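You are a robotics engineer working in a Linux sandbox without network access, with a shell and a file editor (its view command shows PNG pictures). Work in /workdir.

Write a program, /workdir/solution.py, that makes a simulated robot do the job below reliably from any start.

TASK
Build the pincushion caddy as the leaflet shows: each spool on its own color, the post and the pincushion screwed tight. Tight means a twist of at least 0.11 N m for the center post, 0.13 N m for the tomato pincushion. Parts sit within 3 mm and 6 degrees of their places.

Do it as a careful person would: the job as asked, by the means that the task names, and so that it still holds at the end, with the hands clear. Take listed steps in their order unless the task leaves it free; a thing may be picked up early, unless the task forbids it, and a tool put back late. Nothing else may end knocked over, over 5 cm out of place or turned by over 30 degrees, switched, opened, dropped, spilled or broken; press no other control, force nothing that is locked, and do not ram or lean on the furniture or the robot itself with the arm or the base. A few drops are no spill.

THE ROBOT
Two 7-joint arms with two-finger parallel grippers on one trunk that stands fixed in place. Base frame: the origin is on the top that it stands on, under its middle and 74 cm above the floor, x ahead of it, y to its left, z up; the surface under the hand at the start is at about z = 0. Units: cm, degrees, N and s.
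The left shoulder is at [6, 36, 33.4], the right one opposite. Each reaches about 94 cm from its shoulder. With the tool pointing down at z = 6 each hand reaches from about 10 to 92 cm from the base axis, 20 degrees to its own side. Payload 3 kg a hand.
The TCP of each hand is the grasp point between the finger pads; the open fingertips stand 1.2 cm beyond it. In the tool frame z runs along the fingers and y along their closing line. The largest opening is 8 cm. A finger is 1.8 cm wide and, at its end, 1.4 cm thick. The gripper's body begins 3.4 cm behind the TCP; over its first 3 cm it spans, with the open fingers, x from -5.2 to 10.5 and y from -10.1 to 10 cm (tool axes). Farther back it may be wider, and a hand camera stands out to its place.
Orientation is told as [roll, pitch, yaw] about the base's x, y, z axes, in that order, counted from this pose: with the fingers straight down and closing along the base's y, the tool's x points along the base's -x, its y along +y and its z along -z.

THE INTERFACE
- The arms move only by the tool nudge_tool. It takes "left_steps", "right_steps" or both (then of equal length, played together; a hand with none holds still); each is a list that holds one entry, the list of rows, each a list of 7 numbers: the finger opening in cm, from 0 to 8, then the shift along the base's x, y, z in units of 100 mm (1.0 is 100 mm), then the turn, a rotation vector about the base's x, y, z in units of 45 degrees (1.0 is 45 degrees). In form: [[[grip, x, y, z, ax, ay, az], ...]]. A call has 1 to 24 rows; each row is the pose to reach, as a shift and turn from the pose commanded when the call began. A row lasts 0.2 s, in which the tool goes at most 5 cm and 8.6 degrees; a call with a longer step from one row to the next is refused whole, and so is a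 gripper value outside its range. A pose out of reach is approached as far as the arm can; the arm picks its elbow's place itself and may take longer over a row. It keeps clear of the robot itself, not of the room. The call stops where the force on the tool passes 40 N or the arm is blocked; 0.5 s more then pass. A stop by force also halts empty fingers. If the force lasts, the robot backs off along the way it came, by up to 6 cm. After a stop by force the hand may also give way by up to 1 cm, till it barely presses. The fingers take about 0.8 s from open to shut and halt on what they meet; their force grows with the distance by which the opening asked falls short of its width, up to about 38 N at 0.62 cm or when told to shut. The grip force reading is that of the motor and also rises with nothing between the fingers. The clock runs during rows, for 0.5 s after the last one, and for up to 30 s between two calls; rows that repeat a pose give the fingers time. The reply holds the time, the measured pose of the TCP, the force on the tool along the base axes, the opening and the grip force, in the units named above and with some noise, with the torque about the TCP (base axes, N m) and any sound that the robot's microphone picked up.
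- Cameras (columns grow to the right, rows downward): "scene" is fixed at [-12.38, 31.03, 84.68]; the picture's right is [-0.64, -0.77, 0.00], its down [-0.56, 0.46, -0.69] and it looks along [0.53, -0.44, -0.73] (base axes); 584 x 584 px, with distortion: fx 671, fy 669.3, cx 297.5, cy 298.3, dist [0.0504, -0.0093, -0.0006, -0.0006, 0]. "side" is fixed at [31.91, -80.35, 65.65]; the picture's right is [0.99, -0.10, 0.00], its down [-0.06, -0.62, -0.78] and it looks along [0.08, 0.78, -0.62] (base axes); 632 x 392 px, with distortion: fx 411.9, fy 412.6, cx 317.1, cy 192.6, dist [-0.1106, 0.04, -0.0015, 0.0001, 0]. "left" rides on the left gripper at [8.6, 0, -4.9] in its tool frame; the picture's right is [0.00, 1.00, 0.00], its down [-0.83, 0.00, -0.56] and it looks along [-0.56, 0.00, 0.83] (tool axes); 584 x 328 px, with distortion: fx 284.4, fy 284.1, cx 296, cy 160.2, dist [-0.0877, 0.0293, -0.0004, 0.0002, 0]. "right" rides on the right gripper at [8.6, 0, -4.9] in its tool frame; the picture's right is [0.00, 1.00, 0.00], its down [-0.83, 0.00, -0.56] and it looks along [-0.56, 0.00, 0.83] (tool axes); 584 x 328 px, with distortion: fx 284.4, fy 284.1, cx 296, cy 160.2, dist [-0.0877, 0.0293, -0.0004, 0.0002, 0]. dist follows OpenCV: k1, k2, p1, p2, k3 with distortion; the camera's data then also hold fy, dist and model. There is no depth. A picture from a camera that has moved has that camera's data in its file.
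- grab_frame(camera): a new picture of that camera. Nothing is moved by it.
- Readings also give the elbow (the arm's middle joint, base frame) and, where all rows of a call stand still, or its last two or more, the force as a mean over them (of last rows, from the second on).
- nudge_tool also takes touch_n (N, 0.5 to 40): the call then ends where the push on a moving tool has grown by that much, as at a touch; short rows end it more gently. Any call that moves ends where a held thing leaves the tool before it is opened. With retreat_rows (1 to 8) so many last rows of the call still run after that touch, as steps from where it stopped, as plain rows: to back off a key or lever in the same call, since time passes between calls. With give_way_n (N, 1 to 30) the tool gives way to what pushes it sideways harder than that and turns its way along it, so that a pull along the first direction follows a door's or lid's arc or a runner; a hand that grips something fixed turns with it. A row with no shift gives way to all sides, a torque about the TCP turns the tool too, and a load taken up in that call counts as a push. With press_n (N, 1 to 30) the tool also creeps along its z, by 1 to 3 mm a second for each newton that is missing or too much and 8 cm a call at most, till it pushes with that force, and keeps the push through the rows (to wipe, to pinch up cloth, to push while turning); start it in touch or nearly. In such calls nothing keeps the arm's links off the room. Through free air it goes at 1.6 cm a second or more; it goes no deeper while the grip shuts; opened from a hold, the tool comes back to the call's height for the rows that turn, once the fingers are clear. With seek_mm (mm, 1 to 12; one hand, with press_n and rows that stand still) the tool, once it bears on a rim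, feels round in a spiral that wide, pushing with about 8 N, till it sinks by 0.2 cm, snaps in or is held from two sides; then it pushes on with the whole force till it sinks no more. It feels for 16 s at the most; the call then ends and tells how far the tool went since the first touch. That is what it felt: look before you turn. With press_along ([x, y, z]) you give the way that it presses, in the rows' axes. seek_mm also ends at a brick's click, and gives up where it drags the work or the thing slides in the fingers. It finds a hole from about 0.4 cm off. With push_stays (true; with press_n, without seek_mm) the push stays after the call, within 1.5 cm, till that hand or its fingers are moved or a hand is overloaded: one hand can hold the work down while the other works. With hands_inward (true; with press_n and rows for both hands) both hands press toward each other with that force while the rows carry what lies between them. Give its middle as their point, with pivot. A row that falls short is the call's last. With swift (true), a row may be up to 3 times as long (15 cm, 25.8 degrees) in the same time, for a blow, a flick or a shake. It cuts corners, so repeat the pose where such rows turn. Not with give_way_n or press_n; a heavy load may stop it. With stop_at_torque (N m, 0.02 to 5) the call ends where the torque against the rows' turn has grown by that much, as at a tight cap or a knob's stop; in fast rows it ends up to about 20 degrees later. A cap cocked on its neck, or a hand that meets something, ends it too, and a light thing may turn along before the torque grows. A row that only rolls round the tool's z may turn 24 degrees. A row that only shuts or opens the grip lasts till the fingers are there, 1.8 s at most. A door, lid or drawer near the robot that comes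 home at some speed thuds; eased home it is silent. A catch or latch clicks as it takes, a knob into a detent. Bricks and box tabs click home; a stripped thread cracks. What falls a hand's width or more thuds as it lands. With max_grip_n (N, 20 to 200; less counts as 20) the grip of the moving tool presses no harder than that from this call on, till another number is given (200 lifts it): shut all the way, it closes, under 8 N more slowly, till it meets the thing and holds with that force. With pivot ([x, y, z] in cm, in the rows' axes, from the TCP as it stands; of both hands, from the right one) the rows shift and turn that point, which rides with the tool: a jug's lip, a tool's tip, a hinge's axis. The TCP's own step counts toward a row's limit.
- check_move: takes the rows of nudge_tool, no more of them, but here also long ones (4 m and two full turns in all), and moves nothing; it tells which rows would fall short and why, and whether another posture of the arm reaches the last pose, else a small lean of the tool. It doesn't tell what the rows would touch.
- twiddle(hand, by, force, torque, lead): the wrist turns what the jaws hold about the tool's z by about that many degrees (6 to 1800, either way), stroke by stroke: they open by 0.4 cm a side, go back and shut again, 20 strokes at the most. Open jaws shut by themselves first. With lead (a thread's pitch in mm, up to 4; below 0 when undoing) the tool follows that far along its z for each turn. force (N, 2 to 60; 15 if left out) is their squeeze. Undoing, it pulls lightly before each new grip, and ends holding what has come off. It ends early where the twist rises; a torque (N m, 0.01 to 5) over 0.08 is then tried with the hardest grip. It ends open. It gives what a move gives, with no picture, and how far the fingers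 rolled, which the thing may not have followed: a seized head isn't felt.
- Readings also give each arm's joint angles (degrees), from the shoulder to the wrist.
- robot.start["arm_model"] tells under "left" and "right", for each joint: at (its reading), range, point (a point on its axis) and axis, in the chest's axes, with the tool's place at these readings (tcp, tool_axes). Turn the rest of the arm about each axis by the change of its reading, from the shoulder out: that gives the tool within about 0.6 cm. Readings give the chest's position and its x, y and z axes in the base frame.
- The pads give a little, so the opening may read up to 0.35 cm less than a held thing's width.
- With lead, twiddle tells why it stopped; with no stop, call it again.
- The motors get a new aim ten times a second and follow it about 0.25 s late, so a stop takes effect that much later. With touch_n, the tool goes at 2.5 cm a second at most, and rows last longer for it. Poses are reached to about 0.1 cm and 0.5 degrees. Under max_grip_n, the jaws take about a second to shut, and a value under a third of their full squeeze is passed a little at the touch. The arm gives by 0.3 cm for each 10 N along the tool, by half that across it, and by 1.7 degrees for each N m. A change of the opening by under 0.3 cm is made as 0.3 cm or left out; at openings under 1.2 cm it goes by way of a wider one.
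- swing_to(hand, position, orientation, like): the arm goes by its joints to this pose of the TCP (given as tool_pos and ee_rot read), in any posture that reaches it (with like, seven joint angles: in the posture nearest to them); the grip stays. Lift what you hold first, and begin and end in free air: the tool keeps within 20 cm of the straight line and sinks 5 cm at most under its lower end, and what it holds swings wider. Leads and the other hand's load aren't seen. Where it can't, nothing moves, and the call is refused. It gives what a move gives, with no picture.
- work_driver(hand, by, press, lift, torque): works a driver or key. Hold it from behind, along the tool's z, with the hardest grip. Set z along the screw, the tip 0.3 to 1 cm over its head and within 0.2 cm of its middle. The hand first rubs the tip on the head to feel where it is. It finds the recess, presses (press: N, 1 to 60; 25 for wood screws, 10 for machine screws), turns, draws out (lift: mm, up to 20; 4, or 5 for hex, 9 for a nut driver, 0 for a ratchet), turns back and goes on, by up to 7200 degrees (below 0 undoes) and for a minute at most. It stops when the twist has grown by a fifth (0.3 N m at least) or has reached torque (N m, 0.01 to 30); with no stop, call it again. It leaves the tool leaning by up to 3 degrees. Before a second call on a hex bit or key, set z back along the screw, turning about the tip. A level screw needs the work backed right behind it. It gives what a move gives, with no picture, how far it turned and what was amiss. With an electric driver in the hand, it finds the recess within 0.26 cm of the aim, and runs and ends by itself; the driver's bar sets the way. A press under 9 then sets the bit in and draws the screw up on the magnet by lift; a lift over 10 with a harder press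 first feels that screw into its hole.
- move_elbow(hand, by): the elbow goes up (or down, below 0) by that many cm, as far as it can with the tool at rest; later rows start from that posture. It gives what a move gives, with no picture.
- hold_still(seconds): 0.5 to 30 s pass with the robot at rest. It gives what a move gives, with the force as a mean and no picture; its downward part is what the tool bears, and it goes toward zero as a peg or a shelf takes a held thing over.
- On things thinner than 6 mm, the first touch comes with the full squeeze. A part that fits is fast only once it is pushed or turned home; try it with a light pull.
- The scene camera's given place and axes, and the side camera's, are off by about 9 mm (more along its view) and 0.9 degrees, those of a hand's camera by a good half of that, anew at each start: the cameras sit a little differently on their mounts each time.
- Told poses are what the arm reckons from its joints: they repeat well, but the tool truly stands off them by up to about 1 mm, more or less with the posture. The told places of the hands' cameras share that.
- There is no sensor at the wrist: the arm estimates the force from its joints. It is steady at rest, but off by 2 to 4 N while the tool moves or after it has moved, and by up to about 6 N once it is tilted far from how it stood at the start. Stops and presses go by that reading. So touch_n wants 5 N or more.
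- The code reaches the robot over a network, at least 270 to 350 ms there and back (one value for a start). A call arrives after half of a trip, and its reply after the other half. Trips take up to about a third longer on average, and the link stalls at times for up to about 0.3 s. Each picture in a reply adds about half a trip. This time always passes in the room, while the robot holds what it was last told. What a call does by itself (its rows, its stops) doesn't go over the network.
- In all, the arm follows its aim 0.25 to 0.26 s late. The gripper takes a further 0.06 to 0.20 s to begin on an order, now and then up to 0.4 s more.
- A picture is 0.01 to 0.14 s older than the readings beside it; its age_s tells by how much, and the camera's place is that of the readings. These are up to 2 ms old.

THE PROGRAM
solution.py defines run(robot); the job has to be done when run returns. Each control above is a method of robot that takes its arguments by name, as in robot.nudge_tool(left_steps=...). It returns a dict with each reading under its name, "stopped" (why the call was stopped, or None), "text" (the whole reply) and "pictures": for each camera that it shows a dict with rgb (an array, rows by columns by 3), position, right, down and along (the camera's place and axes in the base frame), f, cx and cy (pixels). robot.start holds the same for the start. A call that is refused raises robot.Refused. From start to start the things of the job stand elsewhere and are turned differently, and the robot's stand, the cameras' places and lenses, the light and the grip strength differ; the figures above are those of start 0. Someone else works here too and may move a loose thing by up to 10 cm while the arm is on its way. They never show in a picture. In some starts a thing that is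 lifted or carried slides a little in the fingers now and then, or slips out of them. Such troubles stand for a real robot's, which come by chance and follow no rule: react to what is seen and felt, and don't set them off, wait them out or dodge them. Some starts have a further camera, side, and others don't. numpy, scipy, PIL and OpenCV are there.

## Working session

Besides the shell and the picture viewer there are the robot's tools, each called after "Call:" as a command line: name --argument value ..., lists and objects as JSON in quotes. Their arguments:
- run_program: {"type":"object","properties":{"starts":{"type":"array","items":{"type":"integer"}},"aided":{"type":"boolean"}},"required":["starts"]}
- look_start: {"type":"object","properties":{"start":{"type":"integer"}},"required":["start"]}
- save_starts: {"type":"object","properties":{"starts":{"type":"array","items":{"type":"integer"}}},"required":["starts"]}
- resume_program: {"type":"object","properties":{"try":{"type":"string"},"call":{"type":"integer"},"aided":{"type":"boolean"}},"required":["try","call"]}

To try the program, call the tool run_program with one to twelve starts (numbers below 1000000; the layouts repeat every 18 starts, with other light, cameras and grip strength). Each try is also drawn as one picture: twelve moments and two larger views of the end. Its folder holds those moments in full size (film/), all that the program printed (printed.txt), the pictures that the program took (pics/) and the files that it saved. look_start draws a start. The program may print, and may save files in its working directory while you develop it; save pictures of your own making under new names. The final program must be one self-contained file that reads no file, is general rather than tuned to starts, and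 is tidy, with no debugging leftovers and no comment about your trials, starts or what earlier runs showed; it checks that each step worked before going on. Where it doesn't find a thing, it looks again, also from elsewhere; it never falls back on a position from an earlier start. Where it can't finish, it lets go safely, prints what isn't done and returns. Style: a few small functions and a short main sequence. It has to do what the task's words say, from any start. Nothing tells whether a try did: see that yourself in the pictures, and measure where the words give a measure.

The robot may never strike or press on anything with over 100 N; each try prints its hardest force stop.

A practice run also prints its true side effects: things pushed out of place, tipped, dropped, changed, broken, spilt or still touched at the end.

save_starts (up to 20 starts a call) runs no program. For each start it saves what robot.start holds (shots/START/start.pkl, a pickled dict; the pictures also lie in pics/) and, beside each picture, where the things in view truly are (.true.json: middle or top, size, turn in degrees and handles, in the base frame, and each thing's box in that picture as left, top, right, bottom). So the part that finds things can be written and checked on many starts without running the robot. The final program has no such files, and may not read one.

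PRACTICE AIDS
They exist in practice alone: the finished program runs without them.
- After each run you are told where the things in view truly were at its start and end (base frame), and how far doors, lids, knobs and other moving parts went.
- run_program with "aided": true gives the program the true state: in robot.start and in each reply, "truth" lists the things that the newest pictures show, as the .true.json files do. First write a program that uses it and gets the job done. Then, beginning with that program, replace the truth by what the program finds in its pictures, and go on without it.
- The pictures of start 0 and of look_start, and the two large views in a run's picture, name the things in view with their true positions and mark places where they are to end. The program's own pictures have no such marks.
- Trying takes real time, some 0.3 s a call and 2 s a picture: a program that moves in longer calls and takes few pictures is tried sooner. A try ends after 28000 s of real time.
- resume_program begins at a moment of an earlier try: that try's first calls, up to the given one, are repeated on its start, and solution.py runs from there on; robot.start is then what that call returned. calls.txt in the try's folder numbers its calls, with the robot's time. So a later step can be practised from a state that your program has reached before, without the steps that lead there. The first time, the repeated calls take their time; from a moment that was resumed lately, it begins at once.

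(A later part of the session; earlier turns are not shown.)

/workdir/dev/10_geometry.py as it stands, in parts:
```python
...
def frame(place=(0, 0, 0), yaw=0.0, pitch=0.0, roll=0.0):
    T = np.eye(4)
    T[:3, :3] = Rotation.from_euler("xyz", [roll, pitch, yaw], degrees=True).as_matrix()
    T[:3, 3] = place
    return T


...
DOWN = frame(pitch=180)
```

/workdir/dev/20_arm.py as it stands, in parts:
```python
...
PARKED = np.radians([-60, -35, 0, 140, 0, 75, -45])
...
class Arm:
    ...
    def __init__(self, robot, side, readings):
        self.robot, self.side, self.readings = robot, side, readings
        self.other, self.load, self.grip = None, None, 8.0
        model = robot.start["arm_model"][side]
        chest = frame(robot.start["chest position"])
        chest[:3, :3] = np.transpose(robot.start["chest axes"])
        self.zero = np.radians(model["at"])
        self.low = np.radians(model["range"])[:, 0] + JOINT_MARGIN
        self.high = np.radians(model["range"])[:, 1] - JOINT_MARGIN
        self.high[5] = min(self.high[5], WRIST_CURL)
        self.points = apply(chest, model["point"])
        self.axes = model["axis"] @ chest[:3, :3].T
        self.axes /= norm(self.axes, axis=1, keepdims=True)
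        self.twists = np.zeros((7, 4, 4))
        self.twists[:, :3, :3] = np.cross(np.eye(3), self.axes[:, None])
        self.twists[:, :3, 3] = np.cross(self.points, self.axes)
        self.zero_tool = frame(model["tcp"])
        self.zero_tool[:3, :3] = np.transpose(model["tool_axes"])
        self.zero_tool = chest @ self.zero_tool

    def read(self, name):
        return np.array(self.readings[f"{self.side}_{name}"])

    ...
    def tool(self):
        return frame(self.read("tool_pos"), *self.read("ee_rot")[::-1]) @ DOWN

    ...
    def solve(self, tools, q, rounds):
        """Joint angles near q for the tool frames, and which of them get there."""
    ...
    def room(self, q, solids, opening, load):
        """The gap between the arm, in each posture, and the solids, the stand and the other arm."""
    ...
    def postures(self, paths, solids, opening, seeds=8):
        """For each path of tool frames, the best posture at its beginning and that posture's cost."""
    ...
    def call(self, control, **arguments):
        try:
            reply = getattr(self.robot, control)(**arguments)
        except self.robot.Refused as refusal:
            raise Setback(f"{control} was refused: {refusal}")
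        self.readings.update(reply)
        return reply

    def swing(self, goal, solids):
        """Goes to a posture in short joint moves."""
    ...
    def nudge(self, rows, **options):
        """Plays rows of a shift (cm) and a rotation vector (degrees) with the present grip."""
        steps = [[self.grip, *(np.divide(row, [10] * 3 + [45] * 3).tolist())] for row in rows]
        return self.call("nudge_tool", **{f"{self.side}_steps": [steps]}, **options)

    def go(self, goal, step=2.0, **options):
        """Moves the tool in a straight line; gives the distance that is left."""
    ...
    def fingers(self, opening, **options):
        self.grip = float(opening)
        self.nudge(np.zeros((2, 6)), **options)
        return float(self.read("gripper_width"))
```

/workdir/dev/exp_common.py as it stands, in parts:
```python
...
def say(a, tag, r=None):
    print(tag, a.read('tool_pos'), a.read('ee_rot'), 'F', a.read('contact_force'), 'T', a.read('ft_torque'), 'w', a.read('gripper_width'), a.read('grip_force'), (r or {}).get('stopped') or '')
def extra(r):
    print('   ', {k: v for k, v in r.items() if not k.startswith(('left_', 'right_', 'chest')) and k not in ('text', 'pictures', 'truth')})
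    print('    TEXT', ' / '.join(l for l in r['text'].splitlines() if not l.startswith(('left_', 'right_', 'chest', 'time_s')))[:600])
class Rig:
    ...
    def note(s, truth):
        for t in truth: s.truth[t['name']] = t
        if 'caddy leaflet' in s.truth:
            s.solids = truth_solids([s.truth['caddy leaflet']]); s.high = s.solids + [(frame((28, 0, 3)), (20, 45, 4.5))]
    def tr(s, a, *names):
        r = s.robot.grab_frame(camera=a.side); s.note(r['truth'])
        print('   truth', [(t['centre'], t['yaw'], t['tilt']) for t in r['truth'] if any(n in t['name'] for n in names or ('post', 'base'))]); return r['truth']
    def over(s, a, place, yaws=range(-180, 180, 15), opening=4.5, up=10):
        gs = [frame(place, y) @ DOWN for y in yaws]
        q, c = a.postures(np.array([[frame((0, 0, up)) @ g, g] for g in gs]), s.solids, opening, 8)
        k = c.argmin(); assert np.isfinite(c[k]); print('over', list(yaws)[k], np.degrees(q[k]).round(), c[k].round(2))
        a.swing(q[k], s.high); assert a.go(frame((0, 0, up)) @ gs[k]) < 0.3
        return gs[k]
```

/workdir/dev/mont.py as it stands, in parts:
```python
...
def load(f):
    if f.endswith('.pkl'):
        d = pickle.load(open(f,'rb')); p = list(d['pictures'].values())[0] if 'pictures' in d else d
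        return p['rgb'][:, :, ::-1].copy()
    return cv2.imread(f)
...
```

Call:
run_program --starts '[8]' --aided true

```text
start 8: the program crashed; ended at 8 s after 4 calls; force stops 0; side effects: none; picture: runs/007_start8/film.png
truly, at the start (base frame, cm): silk spool middle [43.9, 12.9, 1.7], turned -179.0 degrees; silk spool middle [35.6, 38.0, 1.4], turned -173.0 degrees; silk spool middle [23.8, 20.6, 3.2], turned -64.0 degrees; silk spool middle [40.5, 22.5, 3.2], turned -77.0 degrees; petal plate middle [37.0, -15.7, 2.5], turned -94.0 degrees; center post middle [30.1, -23.5, 4.2], turned -46.0 degrees; tomato pincushion middle [21.6, -20.2, 3.1], turned 95.0 degrees; caddy leaflet middle [61.3, 8.1, 13.3], turned -88.0 degrees; caddy spool board middle [32.0, 25.5, 0.5], turned -90.0 degrees; caddy base middle [32.0, 6.0, 3.8], turned -90.0 degrees; caddy cutting mat middle [32.0, 6.0, 0.2], turned -90.0 degrees; caddy parts board middle [32.0, -15.8, 1.1], turned -94.0 degrees
truly, at the end (base frame, cm): silk spool middle [43.9, 12.9, 1.7], turned -179.0 degrees; silk spool middle [35.6, 38.0, 1.4], turned -173.0 degrees; silk spool middle [23.8, 20.6, 3.2], turned -64.0 degrees; silk spool middle [40.5, 22.5, 3.2], turned -77.0 degrees; petal plate middle [37.0, -15.7, 2.5], turned -94.0 degrees; center post middle [30.1, -23.5, 4.2], turned -46.0 degrees; tomato pincushion middle [21.6, -20.2, 3.1], turned 95.0 degrees
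Traceback (most recent call last):
  File "solution.py", line 311, in run
    a.fingers(4.5); g = s.over(a, (p[0], p[1], 1 + 4.5))
                        ~~~~~~^^^^^^^^^^^^^^^^^^^^^^^^^^
  File "solution.py", line 301, in over
    k = c.argmin(); assert np.isfinite(c[k]); print('over', list(yaws)[k], np.degrees(q[k]).round(), c[k].round(2))
                           ~~~~~~~~~~~^^^^^^
AssertionError
```

```bash
cd /workdir; cat runs/007*/printed.txt | cut -c1-260 | head -20
```

```text
Traceback (most recent call last):
  File "solution.py", line 311, in run
    a.fingers(4.5); g = s.over(a, (p[0], p[1], 1 + 4.5))
                        ~~~~~~^^^^^^^^^^^^^^^^^^^^^^^^^^
  File "solution.py", line 301, in over
    k = c.argmin(); assert np.isfinite(c[k]); print('over', list(yaws)[k], np.degrees(q[k]).round(), c[k].round(2))
                           ~~~~~~~~~~~^^^^^^
AssertionError
```

```bash
cd /workdir; cat > dev/t_reach.py <<'E'
import pickle,time
for f in ('10_geometry','20_arm','exp_common'): exec(open(f'/workdir/dev/{f}.py').read())
class Rb: start=pickle.load(open('/workdir/shots/8/start.pkl','rb'))
s=Rig(Rb); L,R=s.L,s.R
s.rd['left_joint angles']=[-30,-35,0,140,0,75,-45]
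for z in (5.5,15.5):
  print('z',z)
  for x in range(48,6,-4):
    row=''
    ys=list(range(40,-44,-4))
    gs=np.array([[frame((x,y,z),yaw)@DOWN] for y in ys for yaw in (0,90,180,270)])
    q,c=R.postures(gs,[],4.5,8); c=c.reshape(-1,4).min(1)
    print(f'{x:3d}',' '.join(f'{v:4.1f}' if np.isfinite(v) else '   .' for v in c))
  print('   ',' '.join(f'{y:4d}' for y in ys))
g=frame((30.1,-23.5,5.5))@DOWN
qs=np.random.default_rng(0).uniform(R.low,R.high,(400,7)); q,ok=R.solve(np.tile(g,(400,1,1)),qs,60)
print(ok.sum()); print(np.c_[np.degrees(q[ok]),R.room(q[ok],[],4.5,None)][:25].round(0))
E
python3 dev/t_reach.py
```

```text
z 5.5
 48    .    .  0.6  0.3  0.3  0.2  0.2  0.2  0.2  0.2  0.2  0.2  0.2  0.2  0.2  0.2  0.2  0.2  0.2  0.2  0.2
 44    .    .  0.4  0.3  0.3  0.2  0.2  0.2  0.2  0.2  0.2  0.2  0.2  0.2  0.2  0.3  0.3  0.4  0.4  0.4  0.4
 40    .  0.5  0.3  0.3  0.3  0.2  0.2  0.2  0.2  0.2  0.2  0.2  0.3  0.3  0.4  0.4  0.5  0.6  0.7  0.8  0.7
 36    .  0.5  0.3  0.3  0.3  0.2  0.2  0.2  0.2  0.2  0.2  0.3  0.3  0.4  0.6  0.7  0.9  1.1  1.4  1.9  1.3
 32  2.3  0.6  0.4  0.3  0.3  0.2  0.2  0.2  0.2  0.2  0.3  0.3  0.4  0.6  0.9  1.2  2.0  2.0    .    .  2.0
 28    .    .  0.7  0.4  0.3  0.2  0.2  0.2  0.2  0.3  0.3  0.4  0.6  0.9  1.3  2.2    .    .    .    .    .
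 24    .    .    .  0.7  0.3  0.3  0.3  0.3  0.3  0.3  0.4  0.5  0.8  1.3  1.8    .    .    .    .    .    .
 20    .    .    .    .    .  0.5  0.3  0.3  0.3  0.4  0.6  0.8  1.2  2.5    .    .    .    .    .    .    .
 16    .    .    .    .    .    .  0.4  0.3  0.4  0.8  0.8  1.0  2.6  2.8    .    .    .    .    .    .    .
 12    .    .    .    .    .    .  0.6  0.6  0.7    .    .    .  3.5    .    .    .    .    .    .    .    .
  8    .    .    .    .    .    .  0.8    .    .    .    .    .    .    .    .    .    .    .    .    .    .
      40   36   32   28   24   20   16   12    8    4    0   -4   -8  -12  -16  -20  -24  -28  -32  -36  -40
z 15.5
 48    .    .  0.4  0.3  0.2  0.2  0.2  0.2  0.2  0.1  0.1  0.1  0.1  0.1  0.1  0.2  0.2  0.2  0.2  0.2  0.2
 44    .    .  0.3  0.3  0.2  0.2  0.2  0.2  0.2  0.2  0.1  0.1  0.2  0.2  0.2  0.2  0.3  0.3  0.4  0.4  0.4
 40    .  0.4  0.3  0.2  0.2  0.2  0.2  0.2  0.2  0.2  0.2  0.2  0.2  0.3  0.3  0.4  0.6  0.7  0.8  0.8  0.8
 36    .  0.4  0.3  0.2  0.2  0.2  0.2  0.2  0.2  0.2  0.2  0.2  0.3  0.4  0.6  0.8  1.1  1.3  1.5  1.5  1.5
 32    .  1.0  0.5  0.3  0.2  0.2  0.2  0.2  0.2  0.2  0.2  0.3  0.4  0.7  1.0  1.4  3.2    .    .    .    .
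 28    .    .    .  0.7  0.3  0.2  0.2  0.2  0.2  0.2  0.3  0.4  0.7  1.0  1.5    .    .    .    .    .    .
 24    .    .    .    .  0.5  0.3  0.2  0.2  0.2  0.3  0.4  0.6  0.9  1.5    .    .    .    .    .    .    .
 20    .    .    .    .    .    .  0.3  0.2  0.2  0.3  0.5  0.8  1.2    .    .    .    .    .    .    .    .
 16    .    .    .    .    .    .  0.4  0.3  0.4  0.6  0.7  1.0  2.4    .    .    .    .    .    .    .    .
 12    .    .    .    .    .    .  0.8  1.0    .  1.5  1.1  1.4    .    .    .    .    .    .    .    .    .
  8    .    .    .    .    .    .    .    .    .  2.9  1.5  1.6    .    .    .    .    .    .    .    .    .
      40   36   32   28   24   20   16   12    8    4    0   -4   -8  -12  -16  -20  -24  -28  -32  -36  -40
163
[[-129.  -19.  146.  150. -142.  -17. -198.    4.]
 [  43.   19.  -23.  148. -154.  -16. -184.    4.]
 [  52.   19.  -35.  150. -141.  -17. -199.    4.]
 [ -82.   57.   76.  168.  -96.   55.   84.    3.]
 [ -72.  -13.  120.  170.   72.   12.  -23.    4.]
 [ -83.   61.   76.  168.  -97.   59.   84.    3.]
 [ -71.   29.   73.  168.  -85.   28.   84.    3.]
 [ -87.   74.   75.  169. -102.   71.   82.    3.]
 [  43.   19.  -23.  148. -154.  -16. -184.    4.]
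 [ -40.  -67.  104.  169.   99.   65.  -28.   -3.]
 [ -46.  -48.  104.  168.   93.   46.  -30.    1.]
 [ 145.   85.  -73.  169.  106.   82.  -24.   -2.]
 [  43.   19.  -23.  148. -154.  -16. -184.    4.]
 [ -92.   88.   72.  170. -107.   85.   79.    2.]
 [ 141.   72.  -75.  169.  101.   70.  -27.   -3.]
 [ 143.   77.  -74.  169.  103.   74.  -26.   -3.]
 [  90.  -85. -107.  169. -106.   82.   79.    2.]
 [ 145.   85.  -73.  169.  106.   82.  -25.   -2.]
 [  89.  -88. -108.  170. -107.   85.   79.    2.]
 [ 145.   83.  -73.  169.  105.   80.  -25.   -2.]
 [ -44.  -56.  104.  168.   96.   54.  -29.   -0.]
 [ -41.  -64.  104.  168.   98.   62.  -28.   -2.]
 [ 145.   84.  -73.  169.  105.   81.  -25.   -2.]
 [ -10.   22.   50.  154.  123.  -20.  -86.    4.]
 [  94.  -72. -105.  169. -101.   69.   82.    3.]]
```

```bash
cd /workdir; cat > dev/exp2.py <<'E'

def run(robot):
    s = Rig(robot); L, R = s.L, s.R; T = s.truth
    for a in (L, R): a.go(frame((0, 0, 42 - a.tool[2, 3])) @ a.tool, 3)
    R.swing(PARKED, s.high)
    a = L
    p = T['center post']['centre']; base = np.array(T['caddy base']['centre'][:2] + [1.7])
    a.fingers(4.5); g = s.over(a, (p[0], p[1], 1 + 4.5))
    s.tr(a); assert a.go(g) < 0.3; say(a, 'at')
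    assert a.fingers(0, max_grip_n=20) > 2; say(a, 'gripped'); s.tr(a)
    a.go(frame((0, 0, 12)) @ g); s.tr(a)
    h = s.over(a, base + (0, 0, 4.5 + 1.6), opening=2.2, up=8)
    a.go(h); a.call('hold_still', seconds=0.5); say(a, 'hover'); print(np.degrees(a.joints))
    s.tr(a)
    r = a.nudge([(0, 0, -0.1 * k, 0, 0, 0) for k in range(1, 21)], touch_n=6); say(a, 'touch', r); extra(r)
    s.tr(a)
    for k in range(8):
        r = a.nudge([(0, 0, 0, 0, 0, -10 * k) for k in range(1, 10)], press_n=5); say(a, 'turn', r)
        s.tr(a)
        if r['stopped']: break
        a.fingers(2.9); a.nudge([(0, 0, 0, 0, 0, 15 * k) for k in range(1, 7)]); s.tr(a); a.fingers(0)
    a.fingers(3)
    a.go(frame((0, 0, 8)) @ a.tool)
    s.tr(a)
E
cat dev/10_geometry.py dev/20_arm.py dev/exp_common.py dev/exp2.py > solution.py
```

```text
(no output)
```

Call:
run_program --starts '[8]' --aided true

```text
start 8: the program ran to its end; ended at 119 s after 71 calls; force stops 0; side effects: none; picture: runs/008_start8/film.png
truly, at the start (base frame, cm): silk spool middle [43.9, 12.9, 1.7], turned -179.0 degrees; silk spool middle [35.6, 38.0, 1.4], turned -173.0 degrees; silk spool middle [23.8, 20.6, 3.2], turned -64.0 degrees; silk spool middle [40.5, 22.5, 3.2], turned -77.0 degrees; petal plate middle [37.0, -15.7, 2.5], turned -94.0 degrees; center post middle [30.1, -23.5, 4.2], turned -46.0 degrees; tomato pincushion middle [21.6, -20.2, 3.1], turned 95.0 degrees; caddy leaflet middle [61.3, 8.1, 13.3], turned -88.0 degrees; caddy spool board middle [32.0, 25.5, 0.5], turned -90.0 degrees; caddy base middle [32.0, 6.0, 3.8], turned -90.0 degrees; caddy cutting mat middle [32.0, 6.0, 0.2], turned -90.0 degrees; caddy parts board middle [32.0, -15.8, 1.1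], turned -94.0 degrees
truly, at the end (base frame, cm): silk spool middle [43.9, 12.8, 1.7], turned -179.0 degrees; silk spool middle [35.6, 38.0, 1.4], turned -173.0 degrees; silk spool middle [23.8, 20.6, 3.2], turned -64.0 degrees; silk spool middle [40.5, 22.5, 3.2], turned -77.0 degrees; petal plate middle [37.0, -15.7, 2.5], turned -94.0 degrees; center post middle [32.0, 6.0, 5.2], turned -14.0 degrees; tomato pincushion middle [21.6, -20.2, 3.1], turned 95.0 degrees; caddy base middle [32.0, 6.0, 3.8], turned -88.0 degrees; caddy cutting mat middle [32.0, 6.0, 0.2], turned -90.0 degrees; caddy spool board middle [32.0, 25.5, 0.5], turned -90.0 degrees; caddy parts board middle [32.0, -15.8, 1.1], turned -94.0 degrees; caddy leaflet middle [61.3, 8.1, 13.3], turned -88.0 degrees
about the tool's z of": [240.0, -180.0], 'stopped in row 13 (left hand)': "the force on the tool changed by as much as was asked; the commanded pose now lies on the row's line, as far along as the tool got"}
    TEXT left joints allow a turn about the tool's z of: [240.0, -180.0] / stopped in row 13 (left hand): the force on the tool changed by as much as was asked; the commanded pose now lies on the row's line, as far along as the tool got
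   truth [([32.0, 6.0, 5.4], -16.0, 0), ([32.0, 6.0, 3.8], -90.0, 0)]
turn [32.02  6.04  6.72] [   0.1    0.1 -149.9] F [ 1.  -0.1  3.7] T [-0.03  0.23  0.02] w 2.09 16.0 
   truth [([32.0, 6.0, 5.4], -106.0, 0), ([32.0, 6.0, 3.8], -90.0, 0)]
   truth [([32.0, 6.0, 5.4], -106.0, 0), ([32.0, 6.0, 3.8], -90.0, 0)]
turn [32.03  6.02  6.48] [   0.     0.2 -150.1] F [1.8 1.5 7.2] T [0.03 0.23 0.1 ] w 2.09 15.9 
   truth [([32.0, 6.0, 5.4], 164.0, 0), ([32.0, 6.0, 3.8], -90.0, 0)]
   truth [([32.0, 6.0, 5.4], 164.0, 0), ([32.0, 6.0, 3.8], -90.0, 0)]
turn [32.01  6.02  6.25] [   0.1    0.  -150.3] F [-1.   1.   6.9] T [-0.02  0.02 -0.02] w 2.09 16.2 
   truth [([32.0, 6.0, 5.3], 74.0, 0), ([32.0, 6.0, 3.8], -90.0, 0)]
   truth [([32.0, 6.0, 5.3], 74.0, 0), ([32.0, 6.0, 3.8], -90.0, 0)]
turn [32.06  6.03  6.08] [   0.3    0.  -149.8] F [3.3 0.  4.8] T [-0.02  0.19  0.04] w 2.09 16.4 
   truth [([32.0, 6.0, 5.3], -15.0, 0), ([32.0, 6.0, 3.8], -90.0, 0)]
   truth [([32.0, 6.0, 5.3], -15.0, 0), ([32.0, 6.0, 3.8], -90.0, 0)]
turn [32.02  5.99  5.88] [   0.2    0.  -150. ] F [0.  0.1 5.5] T [0.02 0.21 0.01] w 2.09 16.0 
   truth [([32.0, 6.0, 5.3], -105.0, 0), ([32.0, 6.0, 3.8], -90.0, 0)]
   truth [([32.0, 6.0, 5.3], -105.0, 0), ([32.0, 6.0, 3.8], -90.0, 0)]
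turn [32.01  6.    5.71] [   0.1    0.  -150. ] F [0.3 2.  3.6] T [-0.21  0.2   0.12] w 2.09 16.2 
   truth [([32.0, 6.0, 5.2], 165.0, 0), ([32.0, 6.0, 3.8], -90.0, 0)]
   truth [([32.0, 6.0, 5.2], 165.0, 0), ([32.0, 6.0, 3.8], -90.0, 0)]
turn [32.06  6.01  5.55] [   0.1    0.1 -150. ] F [ 2.6 -0.3  2.4] T [0.12 0.08 0.07] w 2.09 15.6 
   truth [([32.0, 6.0, 5.2], 75.0, 0), ([32.0, 6.0, 3.8], -90.0, 0)]
   truth [([32.0, 6.0, 5.2], 75.0, 0), ([32.0, 6.0, 3.8], -90.0, 0)]
turn [32.02  6.02  5.34] [   0.1    0.  -149.8] F [-0.1  0.7  4.5] T [-0.01  0.21 -0.04] w 2.09 15.8 
   truth [([32.0, 6.0, 5.2], -15.0, 0), ([32.0, 6.0, 3.8], -90.0, 0)]
   truth [([32.0, 6.0, 5.2], -14.0, 0), ([32.0, 6.0, 3.8], -88.0, 0)]
   truth [([32.0, 6.0, 5.2], -14.0, 0), ([32.0, 6.0, 3.8], -88.0, 0)]
```

```bash
cd /workdir; cat runs/008*/printed.txt | cut -c1-260 | head -24
```

```text
over -90 [ 44.  31.  26. 106. -18.  47. -10.] 0.27
   truth [([30.1, -23.5, 4.2], -46.0, 0), ([32.0, 6.0, 3.8], -90.0, 0)]
at [ 30.11 -23.52   5.53] [  0.   -0.2 -90.2] F [ 0.2 -0.6 -0.5] T [ 0.07  0.04 -0.03] w 4.48 0.0 
gripped [ 30.13 -23.49   5.54] [  0.1  -0.2 -90.2] F [ 0.1 -0.4 -0.6] T [ 0.05  0.06 -0.03] w 2.09 16.1 
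   truth [([30.1, -23.5, 4.2], -46.0, 1), ([32.0, 6.0, 3.8], -90.0, 0)]
   truth [([30.0, -23.5, 16.2], -45.0, 1), ([32.0, 6.0, 3.8], -90.0, 0)]
over -60 [ 28.  -7.  22. 157.   5.  30. -15.] 0.38
hover [31.93  6.02  7.81] [  0.2   0.  -60. ] F [1.1 1.1 0. ] T [-0.07  0.05  0.1 ] w 2.09 16.4 
[ 28.2   9.1  18.4 156.2 -11.5  15.4  -2.5]
   truth [([31.9, 6.1, 6.5], -16.0, 1), ([32.0, 6.0, 3.8], -90.0, 0)]
touch [32.05  6.04  6.76] [  0.1  -0.1 -60. ] F [0.9 1.8 0.9] T [-0.21  0.12  0.08] w 2.09 17.0 stopped in row 13 (left hand): the force on the tool changed by as much as was asked; the commanded pose now lies on the row's line, as far along as the tool got
    {'stopped': "stopped in row 13 (left hand): the force on the tool changed by as much as was asked; the commanded pose now lies on the row's line, as far along as the tool got", 'time_s': 34.4, "left joints allow a turn about the tool's z of": [240.0, -180.
    TEXT left joints allow a turn about the tool's z of: [240.0, -180.0] / stopped in row 13 (left hand): the force on the tool changed by as much as was asked; the commanded pose now lies on the row's line, as far along as the tool got
   truth [([32.0, 6.0, 5.4], -16.0, 0), ([32.0, 6.0, 3.8], -90.0, 0)]
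turn [32.02  6.04  6.72] [   0.1    0.1 -149.9] F [ 1.  -0.1  3.7] T [-0.03  0.23  0.02] w 2.09 16.0 
   truth [([32.0, 6.0, 5.4], -106.0, 0), ([32.0, 6.0, 3.8], -90.0, 0)]
   truth [([32.0, 6.0, 5.4], -106.0, 0), ([32.0, 6.0, 3.8], -90.0, 0)]
turn [32.03  6.02  6.48] [   0.     0.2 -150.1] F [1.8 1.5 7.2] T [0.03 0.23 0.1 ] w 2.09 15.9 
   truth [([32.0, 6.0, 5.4], 164.0, 0), ([32.0, 6.0, 3.8], -90.0, 0)]
   truth [([32.0, 6.0, 5.4], 164.0, 0), ([32.0, 6.0, 3.8], -90.0, 0)]
turn [32.01  6.02  6.25] [   0.1    0.  -150.3] F [-1.   1.   6.9] T [-0.02  0.02 -0.02] w 2.09 16.2 
   truth [([32.0, 6.0, 5.3], 74.0, 0), ([32.0, 6.0, 3.8], -90.0, 0)]
   truth [([32.0, 6.0, 5.3], 74.0, 0), ([32.0, 6.0, 3.8], -90.0, 0)]
turn [32.06  6.03  6.08] [   0.3    0.  -149.8] F [3.3 0.  4.8] T [-0.02  0.19  0.04] w 2.09 16.4 
```

```bash
cd /workdir; sed -n 15,26p runs/008*/calls.txt; cat > dev/exp3.py <<'E'

def run(robot):
    if 'arm_model' not in robot.start: robot.start['arm_model'] = MODEL
    s = Rig(robot); L, R = s.L, s.R; T = s.truth
    a = L; a.grip = 0
    for k in range(3):
        r = a.call('twiddle', hand='left', by=720, lead=1.25, torque=0.15, force=15); say(a, 'tw', r); extra(r)
        s.tr(a)
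E
python3 - <<'E'
import pickle
s=pickle.load(open('/workdir/shots/8/start.pkl','rb'))
open('/workdir/dev/model8.py','w').write('MODEL = '+repr(s['arm_model'])+'\n')
E
cat dev/10_geometry.py dev/20_arm.py dev/exp_common.py dev/model8.py dev/exp3.py > solution.py
```

```text
15 27.3 s nudge_tool
16 29.0 s nudge_tool
17 30.4 s hold_still
18 30.8 s grab_frame
19 34.4 s nudge_tool
20 34.9 s grab_frame
21 37.7 s nudge_tool
22 38.1 s grab_frame
23 40.2 s nudge_tool
24 42.3 s nudge_tool
25 42.7 s grab_frame
26 45.1 s nudge_tool
```

Call:
resume_program --try "008_start8" --call 19 --aided true

```text
start 8: the program ran to its end; ended at 144 s after 6 calls; force stops 0; side effects: none; picture: runs/009_start8/film.png
truly, at the start (base frame, cm): silk spool middle [43.9, 12.9, 1.7], turned -179.0 degrees; silk spool middle [35.6, 38.0, 1.4], turned -173.0 degrees; silk spool middle [23.8, 20.6, 3.2], turned -64.0 degrees; silk spool middle [40.5, 22.5, 3.2], turned -77.0 degrees; petal plate middle [37.0, -15.7, 2.5], turned -94.0 degrees; center post middle [30.1, -23.5, 4.2], turned -46.0 degrees; tomato pincushion middle [21.6, -20.2, 3.1], turned 95.0 degrees; caddy leaflet middle [61.3, 8.1, 13.3], turned -88.0 degrees; caddy spool board middle [32.0, 25.5, 0.5], turned -90.0 degrees; caddy base middle [32.0, 6.0, 3.8], turned -90.0 degrees; caddy cutting mat middle [32.0, 6.0, 0.2], turned -90.0 degrees; caddy parts board middle [32.0, -15.8, 1.1], turned -94.0 degrees
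truly, at the end (base frame, cm): silk spool middle [43.9, 12.9, 1.7], turned -179.0 degrees; silk spool middle [35.6, 38.0, 1.4], turned -173.0 degrees; silk spool middle [23.8, 20.6, 3.2], turned -64.0 degrees; silk spool middle [40.5, 22.5, 3.2], turned -77.0 degrees; petal plate middle [37.0, -15.7, 2.5], turned -94.0 degrees; center post middle [31.9, 6.1, 4.9], turned -16.0 degrees; tomato pincushion middle [21.6, -20.2, 3.1], turned 95.0 degrees; caddy base middle [31.9, 6.1, 3.8], turned -90.0 degrees; caddy cutting mat middle [31.9, 6.0, 0.2], turned -90.0 degrees; caddy spool board middle [32.0, 25.5, 0.5], turned -90.0 degrees; caddy parts board middle [32.0, -15.8, 1.1], turned -94.0 degrees; caddy leaflet middle [61.3, 8.1, 13.3], turned -88.0 degrees
tw [31.97  6.1   6.45] [ -0.2  -0.3 119.6] F [ 0.2 -1.1  0. ] T [ 0.17 -0.01 -0.01] w 3.27 0.0 
    {'stopped': None, 'time_s': 75.0, 'fingers rolled': 720.0, 'strokes': 5}
    TEXT fingers rolled: 720.0 / strokes: 5
   truth [([32.0, 6.0, 5.2], -16.0, 0), ([32.0, 6.0, 3.8], -90.0, 0)]
tw [31.94  6.06  6.08] [  -0.8    0.5 -176.7] F [-0.1  0.6 -0.5] T [-0.15 -0.01 -0.09] w 3.31 0.0 the twist at the wrist rose to the torque asked for
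    {'stopped': 'the twist at the wrist rose to the torque asked for', 'time_s': 130.6, 'fingers rolled': 677.0, 'strokes': 6}
    TEXT fingers rolled: 677.0 / strokes: 6 / stopped: the twist at the wrist rose to the torque asked for
   truth [([31.9, 6.1, 4.9], -12.0, 0), ([31.9, 6.1, 3.8], -90.0, 0)]
tw [31.96  6.06  6.05] [ -0.4   0.5 179.8] F [ 1.3  0.6 -0.6] T [-0.13  0.12  0.  ] w 3.31 0.0 the twist at the wrist rose to the torque asked for
    {'stopped': 'the twist at the wrist rose to the torque asked for', 'time_s': 143.1, 'fingers rolled': 2.0, 'strokes': 2}
    TEXT fingers rolled: 2.0 / strokes: 2 / stopped: the twist at the wrist rose to the torque asked for
   truth [([31.9, 6.1, 4.9], -16.0, 0), ([31.9, 6.1, 3.8], -90.0, 0)]
```

```bash
cd /workdir; ls runs; cat runs/009*/printed.txt | cut -c1-700 | head -24
```

```text
002_start0
003_start0
004_start13
005_start9
006_start12
007_start8
008_start8
009_start8
tw [31.97  6.1   6.45] [ -0.2  -0.3 119.6] F [ 0.2 -1.1  0. ] T [ 0.17 -0.01 -0.01] w 3.27 0.0 
    {'stopped': None, 'time_s': 75.0, 'fingers rolled': 720.0, 'strokes': 5}
    TEXT fingers rolled: 720.0 / strokes: 5
   truth [([32.0, 6.0, 5.2], -16.0, 0), ([32.0, 6.0, 3.8], -90.0, 0)]
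tw [31.94  6.06  6.08] [  -0.8    0.5 -176.7] F [-0.1  0.6 -0.5] T [-0.15 -0.01 -0.09] w 3.31 0.0 the twist at the wrist rose to the torque asked for
    {'stopped': 'the twist at the wrist rose to the torque asked for', 'time_s': 130.6, 'fingers rolled': 677.0, 'strokes': 6}
    TEXT fingers rolled: 677.0 / strokes: 6 / stopped: the twist at the wrist rose to the torque asked for
   truth [([31.9, 6.1, 4.9], -12.0, 0), ([31.9, 6.1, 3.8], -90.0, 0)]
tw [31.96  6.06  6.05] [ -0.4   0.5 179.8] F [ 1.3  0.6 -0.6] T [-0.13  0.12  0.  ] w 3.31 0.0 the twist at the wrist rose to the torque asked for
    {'stopped': 'the twist at the wrist rose to the torque asked for', 'time_s': 143.1, 'fingers rolled': 2.0, 'strokes': 2}
    TEXT fingers rolled: 2.0 / strokes: 2 / stopped: the twist at the wrist rose to the torque asked for
   truth [([31.9, 6.1, 4.9], -16.0, 0), ([31.9, 6.1, 3.8], -90.0, 0)]
```

```bash
cd /workdir; cat runs/009*/calls.txt | tail -8; cat > dev/exp3.py <<'E'

def run(robot):
    if 'arm_model' not in robot.start: robot.start['arm_model'] = MODEL
    s = Rig(robot); L, R = s.L, s.R; T = s.truth
    a = L; a.grip = 3.3
    print(np.degrees(a.joints))
    a.fingers(0, max_grip_n=200); r = a.call('hold_still', seconds=0.5); say(a, 'grip')
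    def step(d, **o):
        r = a.nudge([(0, 0, 0, 0, 0, d)] * 3, **o); t = robot.grab_frame(camera='left')['truth']; T = {x['name']: x for x in t}
        print(d, 'yaw', a.read('ee_rot')[2], 'z', a.read('tool_pos')[2], 'F', a.read('contact_force'), 'T', a.read('ft_torque'), 'post', T['center post']['yaw'], 'base', T['caddy base']['yaw'], T['caddy cutting mat']['yaw'], r['stopped'] or '', [l for l in r['text'].splitlines() if 'sound' in l or 'crack' in l or 'heard' in l])
    for k in range(5): step(4)
    for k in range(14): step(-3)
E
cat dev/10_geometry.py dev/20_arm.py dev/exp_common.py dev/model8.py dev/exp3.py > solution.py
```

```text
18 30.8 s grab_frame
19 34.4 s nudge_tool
20 75.0 s twiddle
21 75.4 s grab_frame
22 130.6 s twiddle
23 131.1 s grab_frame
24 143.1 s twiddle
25 143.5 s grab_frame
```

Call:
resume_program --try "009_start8" --call 22 --aided true

```text
start 8: the program ran to its end; ended at 173 s after 40 calls; force stops 0; side effects: caddy post is still touched; picture: runs/010_start8/film.png
truly, at the start (base frame, cm): silk spool middle [43.9, 12.9, 1.7], turned -179.0 degrees; silk spool middle [35.6, 38.0, 1.4], turned -173.0 degrees; silk spool middle [23.8, 20.6, 3.2], turned -64.0 degrees; silk spool middle [40.5, 22.5, 3.2], turned -77.0 degrees; petal plate middle [37.0, -15.7, 2.5], turned -94.0 degrees; center post middle [30.1, -23.5, 4.2], turned -46.0 degrees; tomato pincushion middle [21.6, -20.2, 3.1], turned 95.0 degrees; caddy leaflet middle [61.3, 8.1, 13.3], turned -88.0 degrees; caddy spool board middle [32.0, 25.5, 0.5], turned -90.0 degrees; caddy base middle [32.0, 6.0, 3.8], turned -90.0 degrees; caddy cutting mat middle [32.0, 6.0, 0.2], turned -90.0 degrees; caddy parts board middle [32.0,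 -15.8, 1.1], turned -94.0 degrees
truly, at the end (base frame, cm): silk spool middle [43.9, 12.9, 1.7], turned -179.0 degrees; silk spool middle [35.6, 38.0, 1.4], turned -173.0 degrees; silk spool middle [23.8, 20.6, 3.2], turned -64.0 degrees; silk spool middle [40.5, 22.5, 3.2], turned -77.0 degrees; petal plate middle [37.0, -15.7, 2.5], turned -94.0 degrees; center post middle [31.9, 6.1, 4.9], turned -16.0 degrees; tomato pincushion middle [21.6, -20.2, 3.1], turned 95.0 degrees; caddy base middle [31.9, 6.1, 3.8], turned -90.0 degrees; caddy cutting mat middle [31.9, 6.0, 0.2], turned -90.0 degrees; caddy spool board middle [32.0, 25.5, 0.5], turned -90.0 degrees; caddy parts board middle [32.0, -15.8, 1.1], turned -94.0 degrees; caddy leaflet middle [61.3, 8.1, 13.3], turned -88.0 degrees
[ -0.7  17.9  41.1 152.8 -43.2  18.5 -95.8]
grip [31.94  6.07  6.09] [  -0.8    0.5 -176.7] F [-0.1  0.6 -0.4] T [-0.13 -0.03 -0.07] w 2.05 26.8 
4 yaw -172.8 z 6.09 F [ 0.   0.  -0.1] T [ 0.    0.   -0.16] post -8.0 base -90.0 -90.0  []
4 yaw -168.8 z 6.09 F [ 0.2 -0.7  0.3] T [ 0.12 -0.01 -0.13] post -4.0 base -90.0 -90.0  []
4 yaw -164.5 z 6.1 F [ 0.7 -0.2  0.5] T [ 0.13  0.03 -0.02] post 0.0 base -90.0 -90.0  []
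4 yaw -160.8 z 6.1 F [ 0.6 -0.1 -0.1] T [0.08 0.13 0.01] post 3.0 base -90.0 -90.0  []
4 yaw -156.7 z 6.1 F [ 0.6 -0.9 -0.5] T [ 0.12  0.15 -0.02] post 8.0 base -90.0 -90.0  []
-3 yaw -159.3 z 6.1 F [ 0.7 -0.7 -0.8] T [0.11 0.12 0.05] post 5.0 base -90.0 -90.0  []
-3 yaw -162.6 z 6.1 F [-0.2 -1.6 -0.4] T [0.28 0.05 0.06] post 2.0 base -90.0 -90.0  []
-3 yaw -165.6 z 6.09 F [ 0.3 -0.7 -0.2] T [ 0.08  0.01 -0.01] post -1.0 base -90.0 -90.0  []
-3 yaw -168.3 z 6.09 F [ 0.7 -1.9 -0.6] T [ 0.23  0.09 -0.02] post -4.0 base -90.0 -90.0  []
-3 yaw -171.2 z 6.09 F [ 0.2 -1.4 -0.1] T [0.14 0.01 0.01] post -6.0 base -90.0 -90.0  []
-3 yaw -174.4 z 6.09 F [ 0.4 -1.2  0.2] T [ 0.14 -0.02  0.1 ] post -9.0 base -90.0 -90.0  []
-3 yaw -177.2 z 6.09 F [ 0.3 -0.7 -0.3] T [ 0.16 -0.03  0.12] post -12.0 base -90.0 -90.0  []
-3 yaw 179.9 z 6.09 F [ 1.1 -1.   0. ] T [0.16 0.05 0.12] post -15.0 base -90.0 -90.0  []
-3 yaw 177.1 z 6.09 F [ 1.4 -1.3 -1.2] T [0.12 0.   0.18] post -16.0 base -90.0 -90.0  []
-3 yaw 173.8 z 6.09 F [ 0.6 -1.  -0.7] T [0.05 0.02 0.25] post -16.0 base -90.0 -90.0  []
-3 yaw 171.1 z 6.09 F [ 0.9 -0.7 -0.8] T [-0.05  0.1   0.21] post -16.0 base -90.0 -90.0  []
-3 yaw 167.7 z 6.09 F [-0.1  0.1 -0.5] T [0.   0.07 0.22] post -16.0 base -90.0 -90.0  []
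-3 yaw 164.8 z 6.1 F [ 0.  -0.2 -0.7] T [-0.09  0.02  0.23] post -16.0 base -90.0 -90.0  []
-3 yaw 161.8 z 6.1 F [-0.7  0.8 -0.8] T [-0.09 -0.04  0.14] post -16.0 base -90.0 -90.0  []
```

```bash
cd /workdir; cat runs/010*/printed.txt | cut -c1-300 | head -24
```

```text
[ -0.7  17.9  41.1 152.8 -43.2  18.5 -95.8]
grip [31.94  6.07  6.09] [  -0.8    0.5 -176.7] F [-0.1  0.6 -0.4] T [-0.13 -0.03 -0.07] w 2.05 26.8 
4 yaw -172.8 z 6.09 F [ 0.   0.  -0.1] T [ 0.    0.   -0.16] post -8.0 base -90.0 -90.0  []
4 yaw -168.8 z 6.09 F [ 0.2 -0.7  0.3] T [ 0.12 -0.01 -0.13] post -4.0 base -90.0 -90.0  []
4 yaw -164.5 z 6.1 F [ 0.7 -0.2  0.5] T [ 0.13  0.03 -0.02] post 0.0 base -90.0 -90.0  []
4 yaw -160.8 z 6.1 F [ 0.6 -0.1 -0.1] T [0.08 0.13 0.01] post 3.0 base -90.0 -90.0  []
4 yaw -156.7 z 6.1 F [ 0.6 -0.9 -0.5] T [ 0.12  0.15 -0.02] post 8.0 base -90.0 -90.0  []
-3 yaw -159.3 z 6.1 F [ 0.7 -0.7 -0.8] T [0.11 0.12 0.05] post 5.0 base -90.0 -90.0  []
-3 yaw -162.6 z 6.1 F [-0.2 -1.6 -0.4] T [0.28 0.05 0.06] post 2.0 base -90.0 -90.0  []
-3 yaw -165.6 z 6.09 F [ 0.3 -0.7 -0.2] T [ 0.08  0.01 -0.01] post -1.0 base -90.0 -90.0  []
-3 yaw -168.3 z 6.09 F [ 0.7 -1.9 -0.6] T [ 0.23  0.09 -0.02] post -4.0 base -90.0 -90.0  []
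-3 yaw -171.2 z 6.09 F [ 0.2 -1.4 -0.1] T [0.14 0.01 0.01] post -6.0 base -90.0 -90.0  []
-3 yaw -174.4 z 6.09 F [ 0.4 -1.2  0.2] T [ 0.14 -0.02  0.1 ] post -9.0 base -90.0 -90.0  []
-3 yaw -177.2 z 6.09 F [ 0.3 -0.7 -0.3] T [ 0.16 -0.03  0.12] post -12.0 base -90.0 -90.0  []
-3 yaw 179.9 z 6.09 F [ 1.1 -1.   0. ] T [0.16 0.05 0.12] post -15.0 base -90.0 -90.0  []
-3 yaw 177.1 z 6.09 F [ 1.4 -1.3 -1.2] T [0.12 0.   0.18] post -16.0 base -90.0 -90.0  []
-3 yaw 173.8 z 6.09 F [ 0.6 -1.  -0.7] T [0.05 0.02 0.25] post -16.0 base -90.0 -90.0  []
-3 yaw 171.1 z 6.09 F [ 0.9 -0.7 -0.8] T [-0.05  0.1   0.21] post -16.0 base -90.0 -90.0  []
-3 yaw 167.7 z 6.09 F [-0.1  0.1 -0.5] T [0.   0.07 0.22] post -16.0 base -90.0 -90.0  []
-3 yaw 164.8 z 6.1 F [ 0.  -0.2 -0.7] T [-0.09  0.02  0.23] post -16.0 base -90.0 -90.0  []
-3 yaw 161.8 z 6.1 F [-0.7  0.8 -0.8] T [-0.09 -0.04  0.14] post -16.0 base -90.0 -90.0  []
```

```bash
cd /workdir; cat > dev/exp4.py <<'E'

def run(robot):
    if 'arm_model' not in robot.start: robot.start['arm_model'] = MODEL
    s = Rig(robot); L, R = s.L, s.R; T = s.truth
    s.note([dict(name='caddy leaflet', centre=[61.3, 8.1, 13.3], yaw=-88)])
    a = L; a.grip = 3.3; base = np.array([31.93, 6.07, 1.7])
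    a.go(frame((0, 0, 14)) @ a.tool)
    # plate
    def put(a, place, yaws, opening, depth, name, off=(0, 0, 0)):
        h = s.over(a, np.add(place, off) + (0, 0, depth), yaws, opening=opening, up=4)
        a.go(h); a.call('hold_still', seconds=0.5); say(a, 'hover'); s.tr(a, name, 'base')
        r = a.nudge([(0, 0, -(depth + 0.3) * k / 24, 0, 0, 0) for k in range(1, 25)], touch_n=7); say(a, 'touch', r); s.tr(a, name, 'base')
    a.swing(PARKED, s.high)
    a = R
    for p, k, off in (((40.5, 22.5), 0, (0, 0, 0)), ((23.8, 20.6), 1, (0.2, 0, 0))):
        a.fingers(5); g = s.over(a, (p[0], p[1], 1 + 3.6)); assert a.go(g) < 0.3
        assert a.fingers(0, max_grip_n=20) > 2; say(a, 'gripped'); a.go(frame((0, 0, 14)) @ g)
        ang = 45 + 90 * k
        put(a, base + (4 * np.cos(np.radians(ang)), 4 * np.sin(np.radians(ang)), 3.6), (ang, ang + 180), 3, 6.2, 'spool', off)
        a.fingers(4); a.go(frame((0, 0, 14)) @ a.tool); s.tr(a, 'spool', 'base')
    a.fingers(8); g = s.over(a, (37.0, -15.7, 2.45 + 0.45), (-4, 176), 8); s.tr(a, 'plate'); assert a.go(g) < 0.3; s.tr(a, 'plate')
    a.fingers(0); say(a, 'gripped'); s.tr(a, 'plate'); a.go(frame((0, 0, 14)) @ g); s.tr(a, 'plate')
    put(a, base + (0, 0, 4.9 + 0.45), (0, 90, 180, 270), 6.3, 2.4, 'plate')
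    a.fingers(8); a.go(frame((0, 0, 14)) @ a.tool); s.tr(a, 'plate', 'base')
    a.swing(PARKED, s.high); a = L
    a.fingers(8); g = s.over(a, (21.6, -20.2, 1 + 2.4), opening=8); s.tr(a, 'tomato'); assert a.go(g) < 0.3
    a.fingers(0, max_grip_n=20); say(a, 'gripped'); s.tr(a, 'tomato'); a.go(frame((0, 0, 14)) @ g); s.tr(a, 'tomato')
    put(a, base + (0, 0, 5.15 + 2.4), range(-180, 180, 15), 5.4, 1.8, 'tomato')
    for k in range(3):
        r = a.call('twiddle', hand='left', by=900, lead=1.25, torque=0.2, force=15); say(a, 'tw', r); extra(r)
        s.tr(a, 'tomato', 'base', 'post', 'plate')
E
cat dev/10_geometry.py dev/20_arm.py dev/exp_common.py dev/model8.py dev/exp4.py > solution.py
```

```text
(no output)
```

Call:
resume_program --try "009_start8" --call 25 --aided true

```text
start 8: the program crashed; ended at 198 s after 27 calls; force stops 0; side effects: none; picture: runs/011_start8/film.png
truly, at the start (base frame, cm): silk spool middle [43.9, 12.9, 1.7], turned -179.0 degrees; silk spool middle [35.6, 38.0, 1.4], turned -173.0 degrees; silk spool middle [23.8, 20.6, 3.2], turned -64.0 degrees; silk spool middle [40.5, 22.5, 3.2], turned -77.0 degrees; petal plate middle [37.0, -15.7, 2.5], turned -94.0 degrees; center post middle [30.1, -23.5, 4.2], turned -46.0 degrees; tomato pincushion middle [21.6, -20.2, 3.1], turned 95.0 degrees; caddy leaflet middle [61.3, 8.1, 13.3], turned -88.0 degrees; caddy spool board middle [32.0, 25.5, 0.5], turned -90.0 degrees; caddy base middle [32.0, 6.0, 3.8], turned -90.0 degrees; caddy cutting mat middle [32.0, 6.0, 0.2], turned -90.0 degrees; caddy parts board middle [32.0, -15.8, 1.1], turned -94.0 degrees
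truly, at the end (base frame, cm): silk spool middle [35.6, 38.0, 1.4], turned -173.0 degrees; silk spool middle [29.2, 19.0, 3.2], turned -60.0 degrees; petal plate middle [37.0, -15.7, 2.5], turned -94.0 degrees; center post middle [31.9, 6.1, 4.9], turned -16.0 degrees; tomato pincushion middle [21.6, -20.2, 3.1], turned 95.0 degrees; caddy spool board middle [32.0, 25.5, 0.5], turned -90.0 degrees; caddy base middle [31.9, 6.1, 3.8], turned -90.0 degrees; caddy cutting mat middle [31.9, 6.0, 0.2], turned -90.0 degrees; caddy parts board middle [32.0, -15.8, 1.1], turned -94.0 degrees; caddy leaflet middle [61.3, 8.1, 13.3], turned -88.0 degrees
over 120 [ 41.  37.  22.  96. -17.  50. -51.] 0.36
gripped [40.56 22.56  4.66] [ -0.1   0.5 120.1] F [-0.2  0.1  1.1] T [-0.16 -0.06  0.13] w 2.96 16.2 
over 45 [ 43.  13.  14. 131.  -5.  36.  16.] 0.22
hover [34.67  8.89 11.54] [ 0.   0.4 45.2] F [ 0.9 -0.8 -0.5] T [0.04 0.16 0.28] w 2.96 16.2 
   truth [([43.9, 12.9, 1.7], -179.0, 90), ([35.6, 38.0, 1.4], -173.0, 90), ([23.8, 20.6, 3.2], -64.0, 0), ([34.7, 8.9, 10.0], -152.0, 0), ([31.9, 6.1, 3.8], -90.0, 0), ([32.0, 25.5, 0.5], -90.0, 0)]
touch [34.65  8.97  5.34] [ 0.   0.4 45.3] F [-1.6 -1.3  0.8] T [ 0.04 -0.11  0.1 ] w 2.96 16.1 stopped in row 24 (right hand): the force on the tool changed by as much as was asked; the commanded pose now lies on the row's line, as far along as the tool got
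   truth [([43.9, 12.9, 1.7], -179.0, 90), ([35.6, 38.0, 1.4], -173.0, 90), ([23.8, 20.6, 3.2], -64.0, 0), ([34.7, 9.0, 3.9], -152.0, 0), ([31.9, 6.1, 3.8], -90.0, 0), ([32.0, 25.5, 0.5], -90.0, 0)]
   truth [([43.9, 12.9, 1.7], -179.0, 90), ([35.6, 38.0, 1.4], -173.0, 90), ([23.8, 20.6, 3.2], -64.0, 0), ([34.7, 9.0, 3.8], -152.0, 0), ([31.9, 6.1, 3.8], -90.0, 0), ([32.0, 25.5, 0.5], -90.0, 0)]
over 105 [ 48.  25.  26. 118. -16.  41. -22.] 0.23
Traceback (most recent call last):
  File "solution.py", line 321, in run
    assert a.fingers(0, max_grip_n=20) > 2; say(a, 'gripped'); a.go(frame((0, 0, 14)) @ g)
           ^^^^^^^^^^^^^^^^^^^^^^^^^^^^^^^
AssertionError
```

```bash
cd /workdir; cat runs/011*/printed.txt | cut -c1-230 | head -70
```

```text
over 120 [ 41.  37.  22.  96. -17.  50. -51.] 0.36
gripped [40.56 22.56  4.66] [ -0.1   0.5 120.1] F [-0.2  0.1  1.1] T [-0.16 -0.06  0.13] w 2.96 16.2 
over 45 [ 43.  13.  14. 131.  -5.  36.  16.] 0.22
hover [34.67  8.89 11.54] [ 0.   0.4 45.2] F [ 0.9 -0.8 -0.5] T [0.04 0.16 0.28] w 2.96 16.2 
   truth [([43.9, 12.9, 1.7], -179.0, 90), ([35.6, 38.0, 1.4], -173.0, 90), ([23.8, 20.6, 3.2], -64.0, 0), ([34.7, 8.9, 10.0], -152.0, 0), ([31.9, 6.1, 3.8], -90.0, 0), ([32.0, 25.5, 0.5], -90.0, 0)]
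touch [34.65  8.97  5.34] [ 0.   0.4 45.3] F [-1.6 -1.3  0.8] T [ 0.04 -0.11  0.1 ] w 2.96 16.1 stopped in row 24 (right hand): the force on the tool changed by as much as was asked; the commanded pose now lies on the row's line, 
   truth [([43.9, 12.9, 1.7], -179.0, 90), ([35.6, 38.0, 1.4], -173.0, 90), ([23.8, 20.6, 3.2], -64.0, 0), ([34.7, 9.0, 3.9], -152.0, 0), ([31.9, 6.1, 3.8], -90.0, 0), ([32.0, 25.5, 0.5], -90.0, 0)]
   truth [([43.9, 12.9, 1.7], -179.0, 90), ([35.6, 38.0, 1.4], -173.0, 90), ([23.8, 20.6, 3.2], -64.0, 0), ([34.7, 9.0, 3.8], -152.0, 0), ([31.9, 6.1, 3.8], -90.0, 0), ([32.0, 25.5, 0.5], -90.0, 0)]
over 105 [ 48.  25.  26. 118. -16.  41. -22.] 0.23
Traceback (most recent call last):
  File "solution.py", line 321, in run
    assert a.fingers(0, max_grip_n=20) > 2; say(a, 'gripped'); a.go(frame((0, 0, 14)) @ g)
           ^^^^^^^^^^^^^^^^^^^^^^^^^^^^^^^
AssertionError
```

```bash
cd /workdir; grep -n "" runs/011*/calls.txt | tail -14; python3 - <<'E'
s=open('/workdir/dev/exp4.py').read()
s=s.replace("""    a.go(frame((0, 0, 14)) @ a.tool)
    # plate""","""    # plate""").replace("    a.swing(PARKED, s.high)\n    a = R\n","    a = R\n").replace("(((40.5, 22.5), 0, (0, 0, 0)), ((23.8, 20.6), 1, (0.2, 0, 0)))","(((29.2, 19.0), 1, (0.2, 0, 0)),)")
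s=s.replace("        a.fingers(5); g =","        a.fingers(5); a.go(frame((0,0,10))@a.tool); g =")
open('/workdir/dev/exp4.py','w').write(s)
E
cat dev/10_geometry.py dev/20_arm.py dev/exp_common.py dev/model8.py dev/exp4.py > solution.py
```

```text
39:39 174.1 s nudge_tool
40:40 175.4 s nudge_tool
41:41 176.8 s hold_still
42:42 177.1 s grab_frame
43:43 183.2 s nudge_tool
44:44 183.7 s grab_frame
45:45 185.3 s nudge_tool
46:46 187.8 s nudge_tool
47:47 188.2 s grab_frame
48:48 189.8 s nudge_tool
49:49 191.9 s swing_to
50:50 192.9 s nudge_tool
51:51 195.1 s nudge_tool
52:52 197.8 s nudge_tool
```

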